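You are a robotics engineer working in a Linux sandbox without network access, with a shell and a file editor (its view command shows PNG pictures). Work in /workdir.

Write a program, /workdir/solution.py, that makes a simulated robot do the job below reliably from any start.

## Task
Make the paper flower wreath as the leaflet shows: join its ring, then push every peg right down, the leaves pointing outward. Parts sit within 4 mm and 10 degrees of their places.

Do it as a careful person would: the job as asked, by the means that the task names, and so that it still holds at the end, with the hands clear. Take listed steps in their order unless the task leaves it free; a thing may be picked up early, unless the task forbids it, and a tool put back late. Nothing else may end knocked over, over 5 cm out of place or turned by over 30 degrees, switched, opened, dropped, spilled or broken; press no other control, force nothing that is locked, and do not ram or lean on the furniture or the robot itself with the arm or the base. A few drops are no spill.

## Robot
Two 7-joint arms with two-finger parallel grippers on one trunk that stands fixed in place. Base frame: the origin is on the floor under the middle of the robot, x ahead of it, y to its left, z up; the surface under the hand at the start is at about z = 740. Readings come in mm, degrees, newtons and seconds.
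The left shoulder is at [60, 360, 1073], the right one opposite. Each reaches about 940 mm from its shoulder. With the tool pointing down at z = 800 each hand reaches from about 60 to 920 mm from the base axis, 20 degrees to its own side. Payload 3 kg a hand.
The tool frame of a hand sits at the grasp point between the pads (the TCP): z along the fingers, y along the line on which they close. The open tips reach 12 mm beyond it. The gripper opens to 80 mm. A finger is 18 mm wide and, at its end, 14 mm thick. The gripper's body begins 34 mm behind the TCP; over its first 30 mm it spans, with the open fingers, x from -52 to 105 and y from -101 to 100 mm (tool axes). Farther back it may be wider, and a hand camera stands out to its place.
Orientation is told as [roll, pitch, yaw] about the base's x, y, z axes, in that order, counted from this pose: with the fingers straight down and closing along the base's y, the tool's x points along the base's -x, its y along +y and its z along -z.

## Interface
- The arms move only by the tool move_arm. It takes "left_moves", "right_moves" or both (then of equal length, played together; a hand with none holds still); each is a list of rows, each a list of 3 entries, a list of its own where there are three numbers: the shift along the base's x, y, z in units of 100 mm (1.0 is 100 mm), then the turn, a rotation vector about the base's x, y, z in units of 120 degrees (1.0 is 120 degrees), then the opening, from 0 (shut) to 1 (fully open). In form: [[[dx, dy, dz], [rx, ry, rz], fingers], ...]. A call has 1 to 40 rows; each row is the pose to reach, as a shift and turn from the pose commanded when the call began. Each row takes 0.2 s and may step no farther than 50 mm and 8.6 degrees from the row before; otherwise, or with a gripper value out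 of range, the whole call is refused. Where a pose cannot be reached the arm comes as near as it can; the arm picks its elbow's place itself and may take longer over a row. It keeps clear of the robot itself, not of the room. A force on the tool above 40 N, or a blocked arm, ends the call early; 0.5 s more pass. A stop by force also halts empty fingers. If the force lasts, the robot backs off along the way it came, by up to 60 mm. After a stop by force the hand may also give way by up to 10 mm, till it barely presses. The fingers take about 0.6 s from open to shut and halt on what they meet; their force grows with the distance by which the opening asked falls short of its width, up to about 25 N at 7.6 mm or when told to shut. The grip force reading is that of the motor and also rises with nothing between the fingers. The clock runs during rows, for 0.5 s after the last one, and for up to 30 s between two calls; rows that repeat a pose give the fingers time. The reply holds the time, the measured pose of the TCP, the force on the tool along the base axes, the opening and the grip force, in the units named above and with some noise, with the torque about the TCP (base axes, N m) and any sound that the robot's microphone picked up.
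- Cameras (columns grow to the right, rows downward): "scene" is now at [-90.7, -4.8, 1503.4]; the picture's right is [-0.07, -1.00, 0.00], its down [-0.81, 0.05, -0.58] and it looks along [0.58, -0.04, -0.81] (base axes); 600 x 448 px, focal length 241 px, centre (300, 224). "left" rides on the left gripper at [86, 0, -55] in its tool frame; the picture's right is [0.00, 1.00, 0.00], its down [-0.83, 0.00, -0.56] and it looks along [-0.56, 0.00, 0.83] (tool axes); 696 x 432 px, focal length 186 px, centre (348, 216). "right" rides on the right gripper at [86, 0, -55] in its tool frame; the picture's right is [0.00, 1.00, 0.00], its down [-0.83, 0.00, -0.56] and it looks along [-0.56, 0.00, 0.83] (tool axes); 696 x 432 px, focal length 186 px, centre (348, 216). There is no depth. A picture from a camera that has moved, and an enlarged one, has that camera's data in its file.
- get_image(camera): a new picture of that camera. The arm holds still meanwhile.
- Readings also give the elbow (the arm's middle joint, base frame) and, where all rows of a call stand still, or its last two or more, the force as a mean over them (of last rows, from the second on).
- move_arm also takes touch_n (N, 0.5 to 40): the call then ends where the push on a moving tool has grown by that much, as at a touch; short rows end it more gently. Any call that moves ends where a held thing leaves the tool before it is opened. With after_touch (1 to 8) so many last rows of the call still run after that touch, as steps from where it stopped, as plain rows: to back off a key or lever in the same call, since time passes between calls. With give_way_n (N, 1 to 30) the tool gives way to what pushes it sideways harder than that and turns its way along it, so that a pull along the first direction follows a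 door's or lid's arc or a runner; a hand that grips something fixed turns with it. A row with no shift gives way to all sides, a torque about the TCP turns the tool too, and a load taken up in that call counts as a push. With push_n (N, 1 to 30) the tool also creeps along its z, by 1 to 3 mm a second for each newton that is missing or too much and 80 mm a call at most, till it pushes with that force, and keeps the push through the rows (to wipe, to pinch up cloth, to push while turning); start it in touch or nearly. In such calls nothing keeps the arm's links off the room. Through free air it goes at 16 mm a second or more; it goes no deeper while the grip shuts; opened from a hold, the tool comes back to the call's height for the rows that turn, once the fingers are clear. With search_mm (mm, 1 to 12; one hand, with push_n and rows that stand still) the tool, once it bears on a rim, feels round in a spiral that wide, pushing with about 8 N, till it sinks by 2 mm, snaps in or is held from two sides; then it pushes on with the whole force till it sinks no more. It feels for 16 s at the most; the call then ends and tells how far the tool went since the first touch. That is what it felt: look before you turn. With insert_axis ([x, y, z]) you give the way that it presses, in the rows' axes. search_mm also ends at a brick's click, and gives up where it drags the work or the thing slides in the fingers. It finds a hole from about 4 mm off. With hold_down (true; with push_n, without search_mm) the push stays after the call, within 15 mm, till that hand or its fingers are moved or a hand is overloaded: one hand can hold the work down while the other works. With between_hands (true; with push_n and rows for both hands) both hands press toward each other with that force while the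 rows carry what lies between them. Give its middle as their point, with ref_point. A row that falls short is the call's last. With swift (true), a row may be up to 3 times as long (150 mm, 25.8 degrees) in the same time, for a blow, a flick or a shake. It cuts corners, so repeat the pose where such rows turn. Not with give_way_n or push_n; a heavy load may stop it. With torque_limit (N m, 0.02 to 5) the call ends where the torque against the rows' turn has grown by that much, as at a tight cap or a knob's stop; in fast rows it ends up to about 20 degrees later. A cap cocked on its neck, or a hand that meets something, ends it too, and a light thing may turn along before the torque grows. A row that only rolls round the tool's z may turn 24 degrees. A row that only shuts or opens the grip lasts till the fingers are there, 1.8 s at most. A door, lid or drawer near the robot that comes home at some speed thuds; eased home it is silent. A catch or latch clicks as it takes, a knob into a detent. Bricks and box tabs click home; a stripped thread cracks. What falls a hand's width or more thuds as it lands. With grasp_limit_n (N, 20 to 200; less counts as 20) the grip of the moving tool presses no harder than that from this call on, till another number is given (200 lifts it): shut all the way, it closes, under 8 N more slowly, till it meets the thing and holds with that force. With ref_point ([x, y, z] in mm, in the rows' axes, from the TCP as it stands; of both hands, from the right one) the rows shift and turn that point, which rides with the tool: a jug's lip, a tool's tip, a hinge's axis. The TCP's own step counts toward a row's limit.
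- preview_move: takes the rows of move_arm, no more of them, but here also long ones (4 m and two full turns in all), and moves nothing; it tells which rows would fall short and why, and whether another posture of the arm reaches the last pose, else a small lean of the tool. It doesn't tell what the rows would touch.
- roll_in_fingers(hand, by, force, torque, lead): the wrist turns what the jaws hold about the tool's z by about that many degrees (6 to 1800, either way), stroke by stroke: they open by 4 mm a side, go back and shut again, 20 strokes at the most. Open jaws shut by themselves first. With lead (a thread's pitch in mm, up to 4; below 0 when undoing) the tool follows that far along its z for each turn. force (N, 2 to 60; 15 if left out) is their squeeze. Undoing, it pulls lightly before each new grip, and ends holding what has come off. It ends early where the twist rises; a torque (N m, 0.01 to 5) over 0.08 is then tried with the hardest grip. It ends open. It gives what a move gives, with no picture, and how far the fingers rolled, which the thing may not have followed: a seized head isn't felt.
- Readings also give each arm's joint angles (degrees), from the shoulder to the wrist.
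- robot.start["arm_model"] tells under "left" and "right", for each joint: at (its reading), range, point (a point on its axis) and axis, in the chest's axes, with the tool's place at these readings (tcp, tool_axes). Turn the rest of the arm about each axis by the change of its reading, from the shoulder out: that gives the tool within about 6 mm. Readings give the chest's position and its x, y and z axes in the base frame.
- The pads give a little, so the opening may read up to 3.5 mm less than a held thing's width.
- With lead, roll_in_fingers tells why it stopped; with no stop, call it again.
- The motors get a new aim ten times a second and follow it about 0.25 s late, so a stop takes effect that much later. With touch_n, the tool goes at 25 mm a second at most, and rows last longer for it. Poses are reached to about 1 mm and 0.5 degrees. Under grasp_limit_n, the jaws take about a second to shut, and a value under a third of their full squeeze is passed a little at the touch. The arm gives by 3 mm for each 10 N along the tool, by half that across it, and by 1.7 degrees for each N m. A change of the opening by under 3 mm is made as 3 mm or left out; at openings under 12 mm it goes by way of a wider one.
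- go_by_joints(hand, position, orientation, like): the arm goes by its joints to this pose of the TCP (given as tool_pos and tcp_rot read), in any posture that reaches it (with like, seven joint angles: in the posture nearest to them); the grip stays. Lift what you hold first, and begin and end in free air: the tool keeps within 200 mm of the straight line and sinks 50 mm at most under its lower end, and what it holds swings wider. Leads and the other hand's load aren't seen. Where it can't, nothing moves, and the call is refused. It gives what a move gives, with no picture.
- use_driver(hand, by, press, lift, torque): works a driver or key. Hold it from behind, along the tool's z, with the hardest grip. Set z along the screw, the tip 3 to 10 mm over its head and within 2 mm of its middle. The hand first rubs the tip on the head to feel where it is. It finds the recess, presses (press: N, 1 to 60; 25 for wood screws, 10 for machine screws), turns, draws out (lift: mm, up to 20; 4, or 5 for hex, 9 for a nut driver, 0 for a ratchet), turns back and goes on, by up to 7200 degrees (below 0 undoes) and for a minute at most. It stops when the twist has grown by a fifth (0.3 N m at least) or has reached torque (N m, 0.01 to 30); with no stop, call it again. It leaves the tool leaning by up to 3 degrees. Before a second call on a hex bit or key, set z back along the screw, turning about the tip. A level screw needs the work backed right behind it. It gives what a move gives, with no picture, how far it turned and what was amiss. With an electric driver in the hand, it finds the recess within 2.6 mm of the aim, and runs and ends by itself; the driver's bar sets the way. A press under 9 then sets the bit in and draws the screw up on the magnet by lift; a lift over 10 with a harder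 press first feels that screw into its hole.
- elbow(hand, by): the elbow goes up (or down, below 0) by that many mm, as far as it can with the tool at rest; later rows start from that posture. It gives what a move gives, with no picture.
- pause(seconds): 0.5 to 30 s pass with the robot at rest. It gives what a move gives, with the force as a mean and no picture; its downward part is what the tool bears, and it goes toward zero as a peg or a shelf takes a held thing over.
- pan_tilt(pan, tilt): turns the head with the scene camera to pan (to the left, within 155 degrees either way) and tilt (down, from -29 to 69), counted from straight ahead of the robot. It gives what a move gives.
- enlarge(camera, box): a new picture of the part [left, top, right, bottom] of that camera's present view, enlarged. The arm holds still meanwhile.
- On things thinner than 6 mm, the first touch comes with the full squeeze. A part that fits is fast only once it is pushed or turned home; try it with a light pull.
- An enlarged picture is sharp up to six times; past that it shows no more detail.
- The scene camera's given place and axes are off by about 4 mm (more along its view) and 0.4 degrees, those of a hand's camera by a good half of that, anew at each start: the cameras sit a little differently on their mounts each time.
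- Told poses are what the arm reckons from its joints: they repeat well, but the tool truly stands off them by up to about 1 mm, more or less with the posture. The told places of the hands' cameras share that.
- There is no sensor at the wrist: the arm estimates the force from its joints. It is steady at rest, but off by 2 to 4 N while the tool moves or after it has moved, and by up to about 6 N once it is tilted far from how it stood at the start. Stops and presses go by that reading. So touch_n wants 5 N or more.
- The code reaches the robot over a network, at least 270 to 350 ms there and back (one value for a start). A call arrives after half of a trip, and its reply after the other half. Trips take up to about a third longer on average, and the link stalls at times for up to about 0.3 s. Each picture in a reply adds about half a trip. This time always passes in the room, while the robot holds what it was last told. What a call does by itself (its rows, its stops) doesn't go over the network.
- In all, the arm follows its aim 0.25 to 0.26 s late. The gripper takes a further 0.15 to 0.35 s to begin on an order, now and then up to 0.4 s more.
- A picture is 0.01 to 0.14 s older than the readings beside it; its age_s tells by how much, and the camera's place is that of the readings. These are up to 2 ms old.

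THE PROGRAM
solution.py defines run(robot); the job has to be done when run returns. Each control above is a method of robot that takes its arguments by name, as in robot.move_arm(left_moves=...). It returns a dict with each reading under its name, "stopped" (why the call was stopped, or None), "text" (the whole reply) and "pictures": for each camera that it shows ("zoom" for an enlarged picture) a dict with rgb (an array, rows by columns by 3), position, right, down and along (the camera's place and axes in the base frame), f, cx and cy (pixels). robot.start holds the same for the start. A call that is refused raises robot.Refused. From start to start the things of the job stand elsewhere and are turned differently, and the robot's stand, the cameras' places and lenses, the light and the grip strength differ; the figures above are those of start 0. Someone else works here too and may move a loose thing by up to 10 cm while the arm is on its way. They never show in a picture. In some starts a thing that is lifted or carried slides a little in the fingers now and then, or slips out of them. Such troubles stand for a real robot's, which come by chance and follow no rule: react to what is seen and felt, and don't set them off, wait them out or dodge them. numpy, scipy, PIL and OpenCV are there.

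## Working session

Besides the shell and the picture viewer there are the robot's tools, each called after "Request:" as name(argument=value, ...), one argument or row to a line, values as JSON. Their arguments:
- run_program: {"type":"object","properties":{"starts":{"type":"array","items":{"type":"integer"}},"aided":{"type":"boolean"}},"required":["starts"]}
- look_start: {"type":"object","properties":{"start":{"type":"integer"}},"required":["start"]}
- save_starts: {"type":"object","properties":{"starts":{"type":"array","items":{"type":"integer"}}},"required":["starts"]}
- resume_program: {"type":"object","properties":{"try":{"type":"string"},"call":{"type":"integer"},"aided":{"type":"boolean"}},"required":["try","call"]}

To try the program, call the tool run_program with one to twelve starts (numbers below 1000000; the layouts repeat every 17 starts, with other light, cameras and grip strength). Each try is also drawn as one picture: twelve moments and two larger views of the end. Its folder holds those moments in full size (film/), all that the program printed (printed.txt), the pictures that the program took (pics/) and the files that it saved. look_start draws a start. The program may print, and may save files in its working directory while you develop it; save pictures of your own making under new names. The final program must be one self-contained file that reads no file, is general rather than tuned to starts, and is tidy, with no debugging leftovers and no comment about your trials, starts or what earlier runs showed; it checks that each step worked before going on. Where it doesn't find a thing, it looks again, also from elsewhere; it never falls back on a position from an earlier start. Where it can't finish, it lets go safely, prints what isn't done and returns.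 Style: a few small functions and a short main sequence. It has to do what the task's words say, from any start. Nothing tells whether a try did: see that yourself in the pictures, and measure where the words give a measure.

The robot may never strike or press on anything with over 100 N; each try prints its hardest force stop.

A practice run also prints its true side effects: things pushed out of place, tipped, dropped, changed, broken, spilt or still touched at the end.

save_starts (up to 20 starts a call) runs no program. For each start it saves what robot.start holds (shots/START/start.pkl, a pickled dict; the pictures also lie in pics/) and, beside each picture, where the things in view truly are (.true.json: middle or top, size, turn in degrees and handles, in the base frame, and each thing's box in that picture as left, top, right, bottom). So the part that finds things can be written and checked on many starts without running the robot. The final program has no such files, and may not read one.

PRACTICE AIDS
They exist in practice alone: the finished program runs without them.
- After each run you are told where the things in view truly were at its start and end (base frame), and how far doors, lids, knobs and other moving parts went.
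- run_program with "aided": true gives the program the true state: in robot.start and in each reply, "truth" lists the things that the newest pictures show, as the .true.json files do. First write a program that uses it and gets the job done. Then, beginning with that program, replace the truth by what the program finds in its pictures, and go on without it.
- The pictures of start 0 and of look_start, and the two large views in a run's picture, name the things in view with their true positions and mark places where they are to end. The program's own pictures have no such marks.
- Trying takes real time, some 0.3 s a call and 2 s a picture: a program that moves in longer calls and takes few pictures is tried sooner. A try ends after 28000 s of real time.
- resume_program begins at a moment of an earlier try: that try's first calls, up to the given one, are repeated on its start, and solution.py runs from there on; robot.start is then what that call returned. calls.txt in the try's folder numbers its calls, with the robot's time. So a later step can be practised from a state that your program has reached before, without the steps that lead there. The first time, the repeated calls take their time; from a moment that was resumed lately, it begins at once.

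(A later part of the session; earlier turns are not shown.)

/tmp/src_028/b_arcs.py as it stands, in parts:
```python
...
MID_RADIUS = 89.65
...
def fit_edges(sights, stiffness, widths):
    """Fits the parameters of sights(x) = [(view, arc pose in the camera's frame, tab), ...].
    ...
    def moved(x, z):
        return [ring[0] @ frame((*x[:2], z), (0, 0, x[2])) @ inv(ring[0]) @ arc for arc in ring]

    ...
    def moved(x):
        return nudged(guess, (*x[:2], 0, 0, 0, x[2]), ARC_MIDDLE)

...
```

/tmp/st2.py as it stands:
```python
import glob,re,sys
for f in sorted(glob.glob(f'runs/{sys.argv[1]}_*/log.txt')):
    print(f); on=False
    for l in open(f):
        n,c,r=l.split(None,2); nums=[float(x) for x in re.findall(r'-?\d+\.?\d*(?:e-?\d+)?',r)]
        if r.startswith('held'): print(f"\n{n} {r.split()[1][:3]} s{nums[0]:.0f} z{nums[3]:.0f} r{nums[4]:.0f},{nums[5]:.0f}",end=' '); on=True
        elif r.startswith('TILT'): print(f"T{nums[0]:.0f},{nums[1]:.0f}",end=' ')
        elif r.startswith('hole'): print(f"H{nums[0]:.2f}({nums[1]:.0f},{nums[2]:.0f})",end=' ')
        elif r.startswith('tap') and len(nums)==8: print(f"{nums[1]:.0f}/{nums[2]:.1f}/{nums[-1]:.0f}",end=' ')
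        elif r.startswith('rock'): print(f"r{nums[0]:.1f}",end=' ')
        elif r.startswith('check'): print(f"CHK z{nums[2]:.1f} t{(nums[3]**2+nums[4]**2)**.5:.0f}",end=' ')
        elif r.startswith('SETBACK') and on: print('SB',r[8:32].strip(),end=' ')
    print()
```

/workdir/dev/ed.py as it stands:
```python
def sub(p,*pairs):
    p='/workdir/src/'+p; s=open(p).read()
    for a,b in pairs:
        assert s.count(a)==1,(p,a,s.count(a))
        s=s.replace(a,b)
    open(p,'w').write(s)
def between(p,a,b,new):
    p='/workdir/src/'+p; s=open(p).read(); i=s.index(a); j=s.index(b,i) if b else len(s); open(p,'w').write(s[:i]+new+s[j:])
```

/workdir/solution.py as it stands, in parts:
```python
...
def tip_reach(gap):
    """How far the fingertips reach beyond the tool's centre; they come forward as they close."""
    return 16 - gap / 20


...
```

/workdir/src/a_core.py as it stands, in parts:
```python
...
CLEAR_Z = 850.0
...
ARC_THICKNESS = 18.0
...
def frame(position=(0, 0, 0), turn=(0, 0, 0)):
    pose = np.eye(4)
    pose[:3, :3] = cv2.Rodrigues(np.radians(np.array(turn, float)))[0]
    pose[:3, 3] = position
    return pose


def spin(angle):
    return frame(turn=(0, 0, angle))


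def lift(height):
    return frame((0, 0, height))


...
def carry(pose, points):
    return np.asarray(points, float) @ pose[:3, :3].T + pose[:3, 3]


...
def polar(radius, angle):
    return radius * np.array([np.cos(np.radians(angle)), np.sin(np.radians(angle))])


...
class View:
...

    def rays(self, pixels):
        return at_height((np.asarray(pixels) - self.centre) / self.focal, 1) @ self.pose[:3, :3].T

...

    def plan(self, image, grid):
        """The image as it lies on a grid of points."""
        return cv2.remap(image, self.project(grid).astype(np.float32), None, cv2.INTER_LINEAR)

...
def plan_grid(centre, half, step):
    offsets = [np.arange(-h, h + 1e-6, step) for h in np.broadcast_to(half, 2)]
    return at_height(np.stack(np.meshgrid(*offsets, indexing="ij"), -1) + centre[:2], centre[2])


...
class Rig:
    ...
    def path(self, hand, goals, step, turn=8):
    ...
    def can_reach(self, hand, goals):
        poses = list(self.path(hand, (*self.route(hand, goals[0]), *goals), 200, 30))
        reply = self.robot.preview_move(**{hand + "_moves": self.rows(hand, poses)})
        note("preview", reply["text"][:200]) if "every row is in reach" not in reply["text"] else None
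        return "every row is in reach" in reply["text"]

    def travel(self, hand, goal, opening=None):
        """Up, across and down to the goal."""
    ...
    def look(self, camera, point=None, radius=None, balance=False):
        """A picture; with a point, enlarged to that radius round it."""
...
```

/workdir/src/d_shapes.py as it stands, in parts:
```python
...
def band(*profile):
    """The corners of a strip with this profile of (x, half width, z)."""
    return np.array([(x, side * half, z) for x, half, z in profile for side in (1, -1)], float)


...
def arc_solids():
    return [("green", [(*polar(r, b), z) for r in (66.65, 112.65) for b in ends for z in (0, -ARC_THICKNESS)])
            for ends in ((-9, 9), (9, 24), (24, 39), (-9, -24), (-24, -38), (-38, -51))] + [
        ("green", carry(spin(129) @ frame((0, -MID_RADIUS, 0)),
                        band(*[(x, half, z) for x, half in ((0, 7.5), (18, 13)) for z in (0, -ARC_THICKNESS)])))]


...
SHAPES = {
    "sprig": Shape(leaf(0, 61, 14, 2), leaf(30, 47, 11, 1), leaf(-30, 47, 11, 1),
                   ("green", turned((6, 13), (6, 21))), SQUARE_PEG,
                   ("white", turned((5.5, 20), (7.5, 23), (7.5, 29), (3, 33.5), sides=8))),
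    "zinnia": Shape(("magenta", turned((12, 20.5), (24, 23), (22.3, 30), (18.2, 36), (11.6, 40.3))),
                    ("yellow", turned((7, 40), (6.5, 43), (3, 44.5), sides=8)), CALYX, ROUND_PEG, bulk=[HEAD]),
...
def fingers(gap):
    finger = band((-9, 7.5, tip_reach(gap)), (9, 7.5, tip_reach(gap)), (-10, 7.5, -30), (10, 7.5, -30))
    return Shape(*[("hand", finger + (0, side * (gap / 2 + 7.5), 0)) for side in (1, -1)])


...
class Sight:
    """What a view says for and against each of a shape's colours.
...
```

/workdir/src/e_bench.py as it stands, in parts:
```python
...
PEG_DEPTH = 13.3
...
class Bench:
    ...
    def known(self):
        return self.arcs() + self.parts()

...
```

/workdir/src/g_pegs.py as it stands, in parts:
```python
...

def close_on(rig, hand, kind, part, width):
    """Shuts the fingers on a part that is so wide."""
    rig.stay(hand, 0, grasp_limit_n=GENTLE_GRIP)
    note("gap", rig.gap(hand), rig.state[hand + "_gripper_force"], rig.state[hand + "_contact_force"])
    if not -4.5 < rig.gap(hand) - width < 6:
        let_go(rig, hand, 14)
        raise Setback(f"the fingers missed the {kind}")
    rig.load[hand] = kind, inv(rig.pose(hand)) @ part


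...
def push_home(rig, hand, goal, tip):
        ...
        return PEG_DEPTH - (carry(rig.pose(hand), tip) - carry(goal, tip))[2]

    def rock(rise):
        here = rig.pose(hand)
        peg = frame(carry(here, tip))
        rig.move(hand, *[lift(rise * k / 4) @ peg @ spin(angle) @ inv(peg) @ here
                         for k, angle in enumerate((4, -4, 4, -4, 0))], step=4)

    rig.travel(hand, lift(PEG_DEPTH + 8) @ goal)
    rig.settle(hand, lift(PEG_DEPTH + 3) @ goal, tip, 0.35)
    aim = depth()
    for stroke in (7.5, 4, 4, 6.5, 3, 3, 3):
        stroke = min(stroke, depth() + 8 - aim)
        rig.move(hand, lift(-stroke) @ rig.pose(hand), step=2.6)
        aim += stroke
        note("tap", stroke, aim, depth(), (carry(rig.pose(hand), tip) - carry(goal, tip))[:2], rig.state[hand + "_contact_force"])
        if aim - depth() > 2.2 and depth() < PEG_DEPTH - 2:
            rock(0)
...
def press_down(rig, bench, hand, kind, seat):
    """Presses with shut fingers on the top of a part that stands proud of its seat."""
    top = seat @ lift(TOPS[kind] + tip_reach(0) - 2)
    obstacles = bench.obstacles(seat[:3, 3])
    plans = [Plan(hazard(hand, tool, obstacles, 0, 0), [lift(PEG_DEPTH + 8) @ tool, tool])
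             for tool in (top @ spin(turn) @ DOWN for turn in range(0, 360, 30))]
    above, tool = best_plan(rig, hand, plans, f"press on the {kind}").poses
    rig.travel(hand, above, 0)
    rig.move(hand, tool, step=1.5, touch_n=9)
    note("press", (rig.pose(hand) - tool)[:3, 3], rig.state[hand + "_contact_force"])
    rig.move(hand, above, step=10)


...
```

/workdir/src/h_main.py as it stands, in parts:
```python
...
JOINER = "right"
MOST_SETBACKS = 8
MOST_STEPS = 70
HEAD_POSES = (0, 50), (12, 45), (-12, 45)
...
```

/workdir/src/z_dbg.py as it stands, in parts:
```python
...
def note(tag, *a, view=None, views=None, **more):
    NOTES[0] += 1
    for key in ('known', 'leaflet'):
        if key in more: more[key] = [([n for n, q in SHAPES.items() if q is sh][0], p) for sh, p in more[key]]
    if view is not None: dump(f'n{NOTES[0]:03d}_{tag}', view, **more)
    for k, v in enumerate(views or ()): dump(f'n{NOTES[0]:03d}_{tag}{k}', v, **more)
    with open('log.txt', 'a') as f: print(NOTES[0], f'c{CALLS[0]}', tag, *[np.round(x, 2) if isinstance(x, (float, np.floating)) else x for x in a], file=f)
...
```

```bash
cd /workdir; python3 /tmp/st2.py 035 | grep -E "^runs|SB|CHK.*CHK|r[0-9.-]+ $|( r[0-9.-]+ .*){4}" | cut -c1-210 | head -70; grep -h press runs/035*/log.txt | cut -c1-100
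```

```text
runs/035_start312/log.txt
156 zin s556 z1 r0,-0 H0.46(-1,-1) SB dropped on purpose None 
252 mar s735 z2 r1,0 T-1,4 H0.46(-1,-0) 4/-0.7/8 r-0.7 
282 bow s464 z0 r-0,0 T-11,2 SB no way to put the bow in 
runs/035_start313/log.txt
84 spr s447 z1 r1,-0 H0.48(0,1) 4/-0.2/12 r-0.1 
89 spr s422 z-0 r-1,-10 H0.48(-1,1) 4/0.3/12 r0.2 
94 spr s545 z0 r-0,-11 H0.47(-0,0) 4/-0.4/11 r-0.3 
114 spr s533 z-2 r-2,-2 T3,-2 H0.48(-0,-1) 5/1.2/9 r1.3 9/3.5/15 r4.0 12/5.8/17 r6.0 14/6.1/21 r6.1 14/6.1/19 r6.2 14/6.1/20 r6.2 14/6.2/20 r6.1 CHK z13.7 t27 SB the sprig does not sit r 
239 mar s738 z1 r1,-0 T-0,3 H0.47(-0,-0) 4/0.9/10 r0.9 8/1.0/19 r1.3 
277 mar s721 z1 r0,-0 H0.47(0,-0) SB dropped on purpose None 
runs/035_start314/log.txt
71 spr s456 z1 r1,0 T2,-11 H0.44(0,0) 5/4.5/1 9/5.3/8 r6.4 13/6.9/15 r8.6 17/9.4/16 r12.1 CHK z0.9 t5 SB the fingers missed the s 
114 spr s453 z2 r-2,-0 T-2,-3 H0.48(0,-2) 5/0.3/14 r0.5 
214 mar s648 z2 r0,-0 SB dropped on purpose None 
238 mar s639 z2 r-0,-0 H0.46(0,0) SB dropped on purpose None SB the fingers met somethin 
253 mar s718 z-1 r1,-0 H0.46(-1,-0) 5/4.7/0 9/8.1/1 13/12.2/2 19/13.2/19 CHK z-1.1 t0 SB the fingers met somethin SB the fingers met somethin SB the fingers met somethin SB the fingers met somethin SB the finge
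runs/035_start315/log.txt
131 zin s550 z1 r1,0 T-1,3 H0.46(1,1) 5/-0.1/9 r0.2 
152 zin s561 z1 r0,-0 T1,-4 H0.46(-1,0) 5/0.0/10 r0.3 
239 mar s772 z1 r-1,0 T-2,-2 H0.46(1,1) 4/-0.3/8 r-0.1 
260 bow s594 z0 r0,-0 T8,-9 SB no way to put the bow in SB stopped in row 10 (left SB the fingers met somethin SB the fingers met somethin 
runs/035_start316/log.txt
44 spr s398 z2 r3,-3 SB dropped on purpose None SB the fingers met somethin 
80 spr s547 z-0 r-2,-3 T2,0 H0.48(1,1) 4/0.6/11 r1.4 8/3.4/12 r4.2 12/5.3/16 r5.7 14/5.7/18 r6.8 15/6.8/18 r7.1 15/7.1/17 r7.3 15/7.3/18 r7.7 CHK z12.4 t29 SB the sprig does not sit r 
139 spr s558 z-1 r-1,-4 H0.48(-1,2) SB dropped on purpose None 
165 zin s581 z4 r-0,-0 T-2,-1 H0.45(-0,-1) 4/-1.0/10 r-0.3 
171 zin s504 z1 r1,-6 H0.45(-0,0) 4/4.1/-1 8/8.7/-1 12/11.1/2 19/11.7/14 CHK z-1.1 t0 SB the fingers met somethin 
191 zin s577 z3 r-0,-0 H0.46(-0,-1) SB dropped on purpose None 
201 zin s562 z3 r1,0 H0.19(-6,6) SB the hole for the zinnia 
242 zin s602 z3 r0,-0 H0.46(0,0) SB dropped on purpose None 
268 mar s695 z2 r0,-1 T-2,-3 H0.46(0,-1) 4/0.3/10 r-0.1 
304 mar s719 z2 r-0,-0 T3,-11 H0.47(0,0) 4/4.2/1 8/5.4/6 r6.4 12/6.8/10 r7.9 16/8.5/16 r10.1 18/10.4/17 r11.2 19/11.3/16 CHK z-0.1 t0 
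326 mar s719 z2 r0,-0 T10,7 H0.46(-1,0) 4/3.7/1 8/5.1/6 r6.5 12/6.9/10 r8.0 16/8.8/14 r10.2 18/10.3/16 r11.2 19/11.2/15 r11.7 CHK z-0.0 t0 
runs/035_start317/log.txt
79 spr s481 z0 r-2,-2 T2,-2 H0.46(-0,-1) 4/0.6/10 r0.6 
115 zin s577 z2 r1,-0 T1,2 H0.43(2,1) 4/1.0/9 r1.0 
203 mar s719 z2 r0,-0 T-8,-11 H0.46(0,2) 4/4.1/1 8/6.1/4 r6.9 12/7.3/8 r8.3 16/8.9/15 r10.6 19/11.0/15 r12.8 CHK z-0.1 t0 
239 mar s766 z2 r1,1 T2,-2 H0.44(0,0) 4/-0.5/10 r-0.6 
260 bow s594 z1 r0,-0 T-4,-1 H0.47(-0,0) 5/-0.6/10 r-0.4 
runs/035_start318/log.txt
46 spr s534 z1 r1,2 T-1,-16 H0.48(-1,0) 4/4.2/1 8/5.7/7 r5.8 12/6.1/12 r7.8 16/8.3/16 r10.1 18/10.2/16 r11.4 CHK z7.7 t13 CHK z6.7 t9 SB the sprig does not sit r CHK z5.9 t5 SB the sprig does not sit r 
80 spr s451 z1 r1,2 H0.48(-0,0) 4/3.6/0 8/6.2/4 12/8.9/6 r11.5 18/11.7/15 CHK z1.0 t3 CHK z0.4 t5 
122 spr s560 z0 r-4,-2 H0.48(0,-1) SB dropped on purpose None 
148 zin s600 z2 r-0,0 T12,-4 H0.46(1,1) 5/4.4/0 9/5.9/5 r6.9 13/7.2/11 r8.2 16/8.5/15 r9.8 18/10.1/13 r11.1 19/11.1/14 r11.4 CHK z-0.3 t0 
201 zin s589 z2 r1,-0 T1,2 H0.46(-1,0) 5/-1.3/12 r-1.0 
271 mar s762 z1 r1,0 T-1,-3 H0.46(0,-0) 5/-0.7/8 r-0.6 
runs/035_start319/log.txt
88 spr s495 z1 r-6,-3 H0.48(-1,-2) 5/5.0/3 9/8.8/2 13/11.8/3 20/13.8/15 CHK z2.0 t2 SB stopped in row 14 (right 
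109 spr s568 z-0 r2,0 T3,-15 H0.48(2,2) 4/3.7/3 8/5.0/11 r6.2 12/6.7/21 r9.7 18/11.3/19 CHK z5.9 t5 CHK z2.7 t3 
148 zin s552 z2 r-0,-1 T-3,10 H0.47(0,-3) 5/4.6/-1 9/7.1/1 13/9.3/7 r11.2 19/12.3/16 CHK z-0.6 t0 SB stopped in row 7 (left h 
257 mar s781 z2 r-0,0 T3,-2 H0.46(0,-1) 4/-1.1/9 r-1.1 
278 bow s711 z1 r-2,-1 T-11,-7 SB no way to put the bow in 
runs/035_start320/log.txt
80 spr s376 z1 r-1,-2 T3,-1 H0.48(-1,1) 4/-0.1/13 r-0.1 
86 spr s368 z-0 r1,-1 H0.48(0,0) 4/4.1/0 8/8.0/-0 12/11.9/0 19/12.8/15 CHK z1.6 t2 SB stopped in row 20 (right 
126 zin s560 z2 r0,-1 SB dropped on purpose None 
201 mar s696 z1 r-1,0 T0,-12 H0.46(0,1) 4/4.5/0 8/7.1/2 12/8.5/9 r9.5 17/10.5/15 r12.5 CHK z-0.3 t0 SB the fingers met somethin SB the fingers met somethin SB stopped in row 14 (left 
267 mar s683 z1 r-0,-0 T3,-1 H0.46(0,0) 5/-0.5/11 r-0.4 
runs/035_start321/log.txt
183 mar s737 z2 r-0,0 H0.46(-1,1) SB dropped on purpose None 
257 bow s710 z1 r1,-0 T8,-7 SB no way to put the bow in 
62 c236 press [1.14 0.31 6.  ] [0.6, -0.4, -0.8]
70 c260 press [ 0.52 -0.14  4.6 ] [-0.2, -0.4, 0.1]
94 c347 press [0.58 1.56 2.7 ] [-1.7, 0.5, 2.8]
122 c475 press [0.48 0.89 2.1 ] [0.0, 2.0, 4.0]
```

```bash
cd /workdir && grep -E " (DROP|part|grasp|SETBACK|survey|set_down) " runs/035_start314/log.txt | awk '/DROP/{n++} n>=2' | cut -c1-170 | head -40
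```

```text
241 c891 DROP [537.4 157.6 820.4]
242 c891 SETBACK dropped on purpose None
243 c898 survey 0 mar[326. 410.] mar[623. 185.] bow[524. 284.]
244 c905 part left marigold 726.75 [670.86 206.7  741.41  37.15 -29.25   0.8 ] 47.29
245 c906 grasp 84.6 [ 654.79  185.3   766.88 -161.63   34.78  -18.88] [   0.67    0.18   36.94  -14.38   -1.89 -164.42] 46
247 c911 SETBACK the fingers met something beside the marigold stopped in row 7 (left hand): the force on the tool changed by as much as was asked; the commanded pose now
248 c918 survey 0 mar[329. 410.] mar[623. 185.] bow[524. 284.]
249 c926 part left marigold 1653.26 [325.37 411.59 748.15   0.     0.     0.  ] 0.0
250 c927 grasp 7.64 [325.37 411.59 781.15  45.   -14.14  14.14] [ 0.    0.   33.   -7.85 18.96 44.53] 46
261 c971 part left marigold 2004.32 [372.82  92.96 752.63   0.     0.     0.  ] 0.0
263 c975 survey 0 mar[623. 185.] bow[524. 284.]
264 c982 part left marigold 864.72 [670.72 206.54 740.79  37.76 -27.2   -5.01] 46.52
265 c983 grasp 84.41 [ 654.65  185.53  766.58 -167.5    34.91  -18.5 ] [   0.67    0.18   36.94  -14.38   -1.89 -164.42] 46
267 c988 SETBACK the fingers met something beside the marigold stopped in row 11 (left hand): the force on the tool changed by as much as was asked; the commanded pose no
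268 c995 survey 0 mar[623. 185.] bow[524. 284.]
269 c1002 part left marigold 679.54 [671.25 206.8  741.47  32.43 -35.11  15.51] 47.64
270 c1003 grasp 79.37 [ 654.61  185.64  766.78 -161.09   34.33  -19.96] [  0.69   0.    36.94  15.69  -0.   179.32] 46
272 c1008 SETBACK the fingers met something beside the marigold stopped in row 12 (left hand): the force on the tool changed by as much as was asked; the commanded pose n
273 c1015 survey 0 mar[623. 185.] bow[524. 284.]
274 c1022 part left marigold 673.73 [671.18 206.63 741.24  37.88 -28.28  -4.98] 47.25
275 c1023 grasp 82.53 [ 654.54  185.65  766.7  -167.5    35.01  -19.58] [   0.67    0.18   36.94  -14.38   -1.89 -164.42] 46
277 c1028 SETBACK the fingers met something beside the marigold stopped in row 13 (left hand): the force on the tool changed by as much as was asked; the commanded pose n
278 c1045 survey 0 mar[626. 182.] bow[524. 287.]
279 c1052 part left marigold 892.18 [670.25 206.71 740.76  36.12 -28.76   2.3 ] 46.17
280 c1053 grasp 93.85 [ 654.4   187.3   767.33 -107.52    7.04  -20.82] [   0.52    1.93   36.46  -27.41  -21.03 -102.29] 46
282 c1058 SETBACK the fingers met something beside the marigold stopped in row 13 (left hand): the force on the tool changed by as much as was asked; the commanded pose n
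283 c1076 survey 0 mar[626. 182.] bow[524. 287.]
284 c1083 part right marigold 936.87 [668.04 208.13 740.2   41.2  -19.09 -15.34] 45.27
285 c1084 grasp 94.79 [654.01 187.21 767.    71.54  18.6  -19.04] [  0.     1.37  36.76 -15.69  15.69  89.  ] 46
287 c1088 SETBACK the fingers met something beside the marigold stopped in row 13 (right hand): the force on the tool changed by as much as was asked; the commanded pose 
288 c1104 survey 0 mar[626. 182.] bow[524. 287.]
289 c1112 part left marigold 2273.44 [670.16 206.67 741.69  40.55 -27.08 -10.9 ] 48.68
290 c1113 grasp 97.17 [653.2  186.83 767.23  60.61  10.66 -17.29] [  0.52   1.93  36.46 -19.61  25.55  73.18] 46
301 c1154 part left marigold 1726.2 [542.9  153.23 753.04   0.     0.     0.  ] 0.0
303 c1158 survey 0 bow[524. 284.]
304 c1165 part left bow 1975.26 [529.05 285.01 747.89   1.78  -0.1   -3.36] 1.78
305 c1166 grasp 4.63 [528.98 284.23 772.87  86.64   1.78  -0.16] [ 0.  0. 25.  0. -0. 90.] 73
318 c1217 part left bow 1698.3 [595.57 123.56 753.22  -3.99  -4.3   89.22] 5.29
320 c1221 survey 0 
```

```bash
cd /workdir && python3 - <<'E'
exec(open('dev/ed.py').read())
sub('g_pegs.py',('tip_reach(0) - 2)','tip_reach(0) - 3)'),('step=1.5, touch_n=9)','step=1.5, touch_n=14)'))
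sub('h_main.py',('MOST_SETBACKS = 8','MOST_SETBACKS = 12'),('MOST_STEPS = 70','MOST_STEPS = 90'))
sub('a_core.py',('''        note("preview", reply["text"][:200]) if "every row is in reach" not in reply["text"] else None
''',''))
E
cat > dev/strip.py <<'E'
import ast
s=open('/workdir/solution.py').read(); L=s.split('\n'); drop=set()
for n in ast.walk(ast.parse(s)):
    if isinstance(n,ast.Expr) and isinstance(n.value,ast.Call) and getattr(n.value.func,'id','')=='note':
        drop|=set(range(n.lineno-1,n.end_lineno))
open('/workdir/solution.py','w').write('\n'.join(l for i,l in enumerate(L) if i not in drop).rstrip()+'\n')
E
cat > mk.sh <<'E'
#!/bin/bash
# usage: ./mk.sh [exp file]
cd /workdir; cat src/[a-y]_*.py > solution.py; if [ -n "$1" ]; then cat src/z_dbg.py src/$1.py >> solution.py; else python3 dev/strip.py; fi
python3 -c "import solution" && wc -l solution.py
E
cat > dev/lint.py <<'E'
import ast,re,collections
s=open('/workdir/solution.py').read(); t=ast.parse(s)
for i,l in enumerate(s.split('\n'),1):
    if len(l)>120: print('LONG',i,len(l),l.strip())
    if l!=l.rstrip(): print('TRAIL',i)
words=collections.Counter(re.findall(r'[A-Za-z_]\w*',s))
for n in ast.walk(t):
    if isinstance(n,(ast.FunctionDef,ast.ClassDef)) and words[n.name]<2 and not n.name.startswith('__'): print('UNUSED',n.name)
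    if isinstance(n,ast.FunctionDef):
        st={x.id for x in ast.walk(n) if isinstance(x,ast.Name) and isinstance(x.ctx,ast.Store)}|{a.arg for a in n.args.args}
        ld={x.id for x in ast.walk(n) if isinstance(x,ast.Name) and isinstance(x.ctx,ast.Load)}
        if st-ld-{'_','self'}: print('LOCAL',n.name,st-ld-{'_','self'})
for n in t.body:
    if isinstance(n,(ast.Assign,ast.Import,ast.ImportFrom)):
        names=[a.asname or a.name for a in n.names] if not isinstance(n,ast.Assign) else [x.id for tg in n.targets for x in ast.walk(tg) if isinstance(x,ast.Name)]
        for k in names:
            if words[k]<2: print('UNUSED',k)
print(re.findall(r'.*\b(?:note|six)\(.*',s))
for m in re.finditer(r'([^\n]*)\n(\n*)(?=# -----|def |class )',s):
    if len(m.group(2))!=2 and not m.group(1).startswith('#') : print('BLANKS',len(m.group(2)),m.group(1)[:60])
E
./mk.sh; python3 dev/lint.py
```

```text
1389 solution.py
LONG 439 123 x, count = fit_edges(lambda x: [(v, inv(v.pose) @ arc, k == 0) for k, arc in enumerate(moved(x, x[3])) for v in views],
LONG 629 122 LOOP = (7, 7, 17), (18, 9.3, 15.3), (30.3, 12.1, 17.8), (36.5, 12.6, 22), (31.5, 12.3, 30.3), (26, 10.3, 34), (7, 6, 28.5)
LONG 778 124 face = carry(leaflet, plan_grid((148, 0, 0), (148, 212), 8).reshape(-1, 3) @ [(0.5, 0, 0.87), (0, 1, 0), (0, 0, 0)])
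LONG 1106 124 sights.append(Sight(rig.look(other, point, 55), SHAPES[kind], point, bench.known(), [(fingers(gap), tools[-1])], 3))
LONG 1124 121 poses = {share: frame((*share * (hole - camera)[:2], CLEAR_Z - tool[2, 3])) @ tool for share in np.linspace(0, 1, 6)}
UNUSED run
UNUSED cast
[]
BLANKS 0         yield Plan(cost + height / 20 + back / 100 + abs(wra
BLANKS 0     bench.placed.add((kind, k))
```

```bash
cd /workdir && cp -r src /tmp/src_035 && python3 - <<'E'
exec(open('dev/ed.py').read())
between('a_core.py','    def rays(self','    def plan(self','')
sub('b_arcs.py',('''    x, count = fit_edges(lambda x: [(v, inv(v.pose) @ arc, k == 0) for k, arc in enumerate(moved(x, x[3])) for v in views],
                         [0.01, 0.01, 0.01, 0.3], (6, 3, 1.5, 0.8))
''','''    def sights(x):
        return [(view, inv(view.pose) @ arc, k == 0) for k, arc in enumerate(moved(x, x[3])) for view in views]

    x, count = fit_edges(sights, [0.01, 0.01, 0.01, 0.3], (6, 3, 1.5, 0.8))
'''))
sub('d_shapes.py',('''LOOP = (7, 7, 17), (18, 9.3, 15.3), (30.3, 12.1, 17.8), (36.5, 12.6, 22), (31.5, 12.3, 30.3), (26, 10.3, 34), (7, 6, 28.5)
''','''LOOP = [(7, 7, 17), (18, 9.3, 15.3), (30.3, 12.1, 17.8), (36.5, 12.6, 22),
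        (31.5, 12.3, 30.3), (26, 10.3, 34), (7, 6, 28.5)]
'''),
('''    return [("green", [(*polar(r, b), z) for r in (66.65, 112.65) for b in ends for z in (0, -ARC_THICKNESS)])
            for ends in ((-9, 9), (9, 24), (24, 39), (-9, -24), (-24, -38), (-38, -51))] + [
        ("green", carry(spin(129) @ frame((0, -MID_RADIUS, 0)),
                        band(*[(x, half, z) for x, half in ((0, 7.5), (18, 13)) for z in (0, -ARC_THICKNESS)])))]
''','''    faces = 0, -ARC_THICKNESS
    body = [("green", [(*polar(r, b), z) for r in (66.65, 112.65) for b in ends for z in faces])
            for ends in ((-9, 9), (9, 24), (24, 39), (-9, -24), (-24, -38), (-38, -51))]
    dovetail = band(*[(x, half, z) for x, half in ((0, 7.5), (18, 13)) for z in faces])
    return *body, ("green", carry(spin(129) @ frame((0, -MID_RADIUS, 0)), dovetail))
'''))
sub('e_bench.py',('''        face = carry(leaflet, plan_grid((148, 0, 0), (148, 212), 8).reshape(-1, 3) @ [(0.5, 0, 0.87), (0, 1, 0), (0, 0, 0)])
''','''        sheet = plan_grid((148, 0, 0), (148, 212), 8).reshape(-1, 3)
        face = carry(leaflet @ frame(turn=(0, -60, 0)), sheet)
'''))
sub('g_pegs.py',('''        sights.append(Sight(rig.look(other, point, 55), SHAPES[kind], point, bench.known(), [(fingers(gap), tools[-1])], 3))
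''','''        view, hiding = rig.look(other, point, 55), [(fingers(gap), tools[-1])]
        sights.append(Sight(view, SHAPES[kind], point, bench.known(), hiding, peg_weight=3))
'''),
('''    poses = {share: frame((*share * (hole - camera)[:2], CLEAR_Z - tool[2, 3])) @ tool for share in np.linspace(0, 1, 6)}
''','''    poses = {share: frame((*share * (hole - camera)[:2], CLEAR_Z - tool[2, 3])) @ tool
             for share in np.linspace(0, 1, 6)}
'''),
('''    rig.travel(hand, lift(PEG_DEPTH + 8) @ goal)
''','''    rig.travel(hand, lift(PEG_DEPTH + 8) @ goal)
'''),
('''def close_on(rig, hand, kind, part, width):
    """Shuts the fingers on a part that is so wide."""''','''def close_on(rig, hand, kind, part, width):
    """Shuts the fingers gently on a part of this width, and checks that they have it."""'''))
import glob
for f in sorted(glob.glob('src/[a-g]_*.py')):
    s=open(f).read().rstrip('\n')+'\n\n\n'; open(f,'w').write(s)
E
./mk.sh; python3 dev/lint.py; python3 - <<'E'
import sys; sys.path.insert(0,'/workdir')
from solution import *
a=plan_grid((148, 0, 0), (148, 212), 8).reshape(-1, 3)
print(abs(a@[(0.5, 0, 0.87), (0, 1, 0), (0, 0, 0)]-carry(frame(turn=(0,-60,0)),a)).max(), len(SHAPES['arc'].colours), len(SHAPES['hanger'].colours))
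E
tail -45 solution.py
```

```text
1393 solution.py
UNUSED run
[]
1.1764804798061732 7 8
    points = [point for other, point in bench.loose if other == kind]
    if not points:
        raise Setback(f"no loose {kind} is in sight")
    points.sort(key=lambda point: norm(point - bench.home[:3, 3]))
    set_part(rig, bench, kind, points[rig.setbacks // 2 % len(points)])


def free_hands(rig, bench):
    """Sets down what the hands still hold, and takes them up clear of the work."""
    for hand in HANDS:
        try:
            if rig.load[hand]:
                rig.stay(hand, 0, count=5)
            if rig.load[hand] and rig.gap(hand) > EMPTY_GAP:
                if rig.load[hand][0] == "joining arc":
                    put_arc_back(rig, hand)
                else:
                    rig.move(hand, lift(max(0, CLEAR_Z - rig.pose(hand)[2, 3])) @ rig.pose(hand), step=10)
                    rig.park(OTHER[hand])
                    set_down(rig, bench, hand)
        except (Setback, rig.robot.Refused) as setback:
            print(setback)
        if rig.opening[hand] == 0 or rig.pose(hand)[2, 3] < CLEAR_Z - 10:
            let_go(rig, hand, 10)


def run(robot):
    rig, bench = Rig(robot), None
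    for _ in range(MOST_STEPS):
        try:
            if bench is None or len(bench.ring) == 1 and rig.setbacks == 4:
                bench = set_up(rig)
            look_round(rig, bench, closely=rig.setbacks >= 3)
            if not missing(bench) or rig.setbacks >= MOST_SETBACKS:
                break
            next_step(rig, bench)
            rig.setbacks = 0
        except (Setback, robot.Refused) as setback:
            print(f"Trying again: {setback}.")
            rig.setbacks += 1
            free_hands(rig, bench)
            if rig.setbacks > MOST_SETBACKS:
                break
    undone = ["arc"] * (4 - len(bench.ring)) + missing(bench) if bench else ["any part"]
    print("Not in place: " + ", ".join(undone) if undone else "The wreath is done.")
```

```bash
cd /workdir && cp solution.py /tmp/solution_A.py && md5sum solution.py
```

```text
7f62402ddaf6b3b7f64cce6911d5f5d6  solution.py
```

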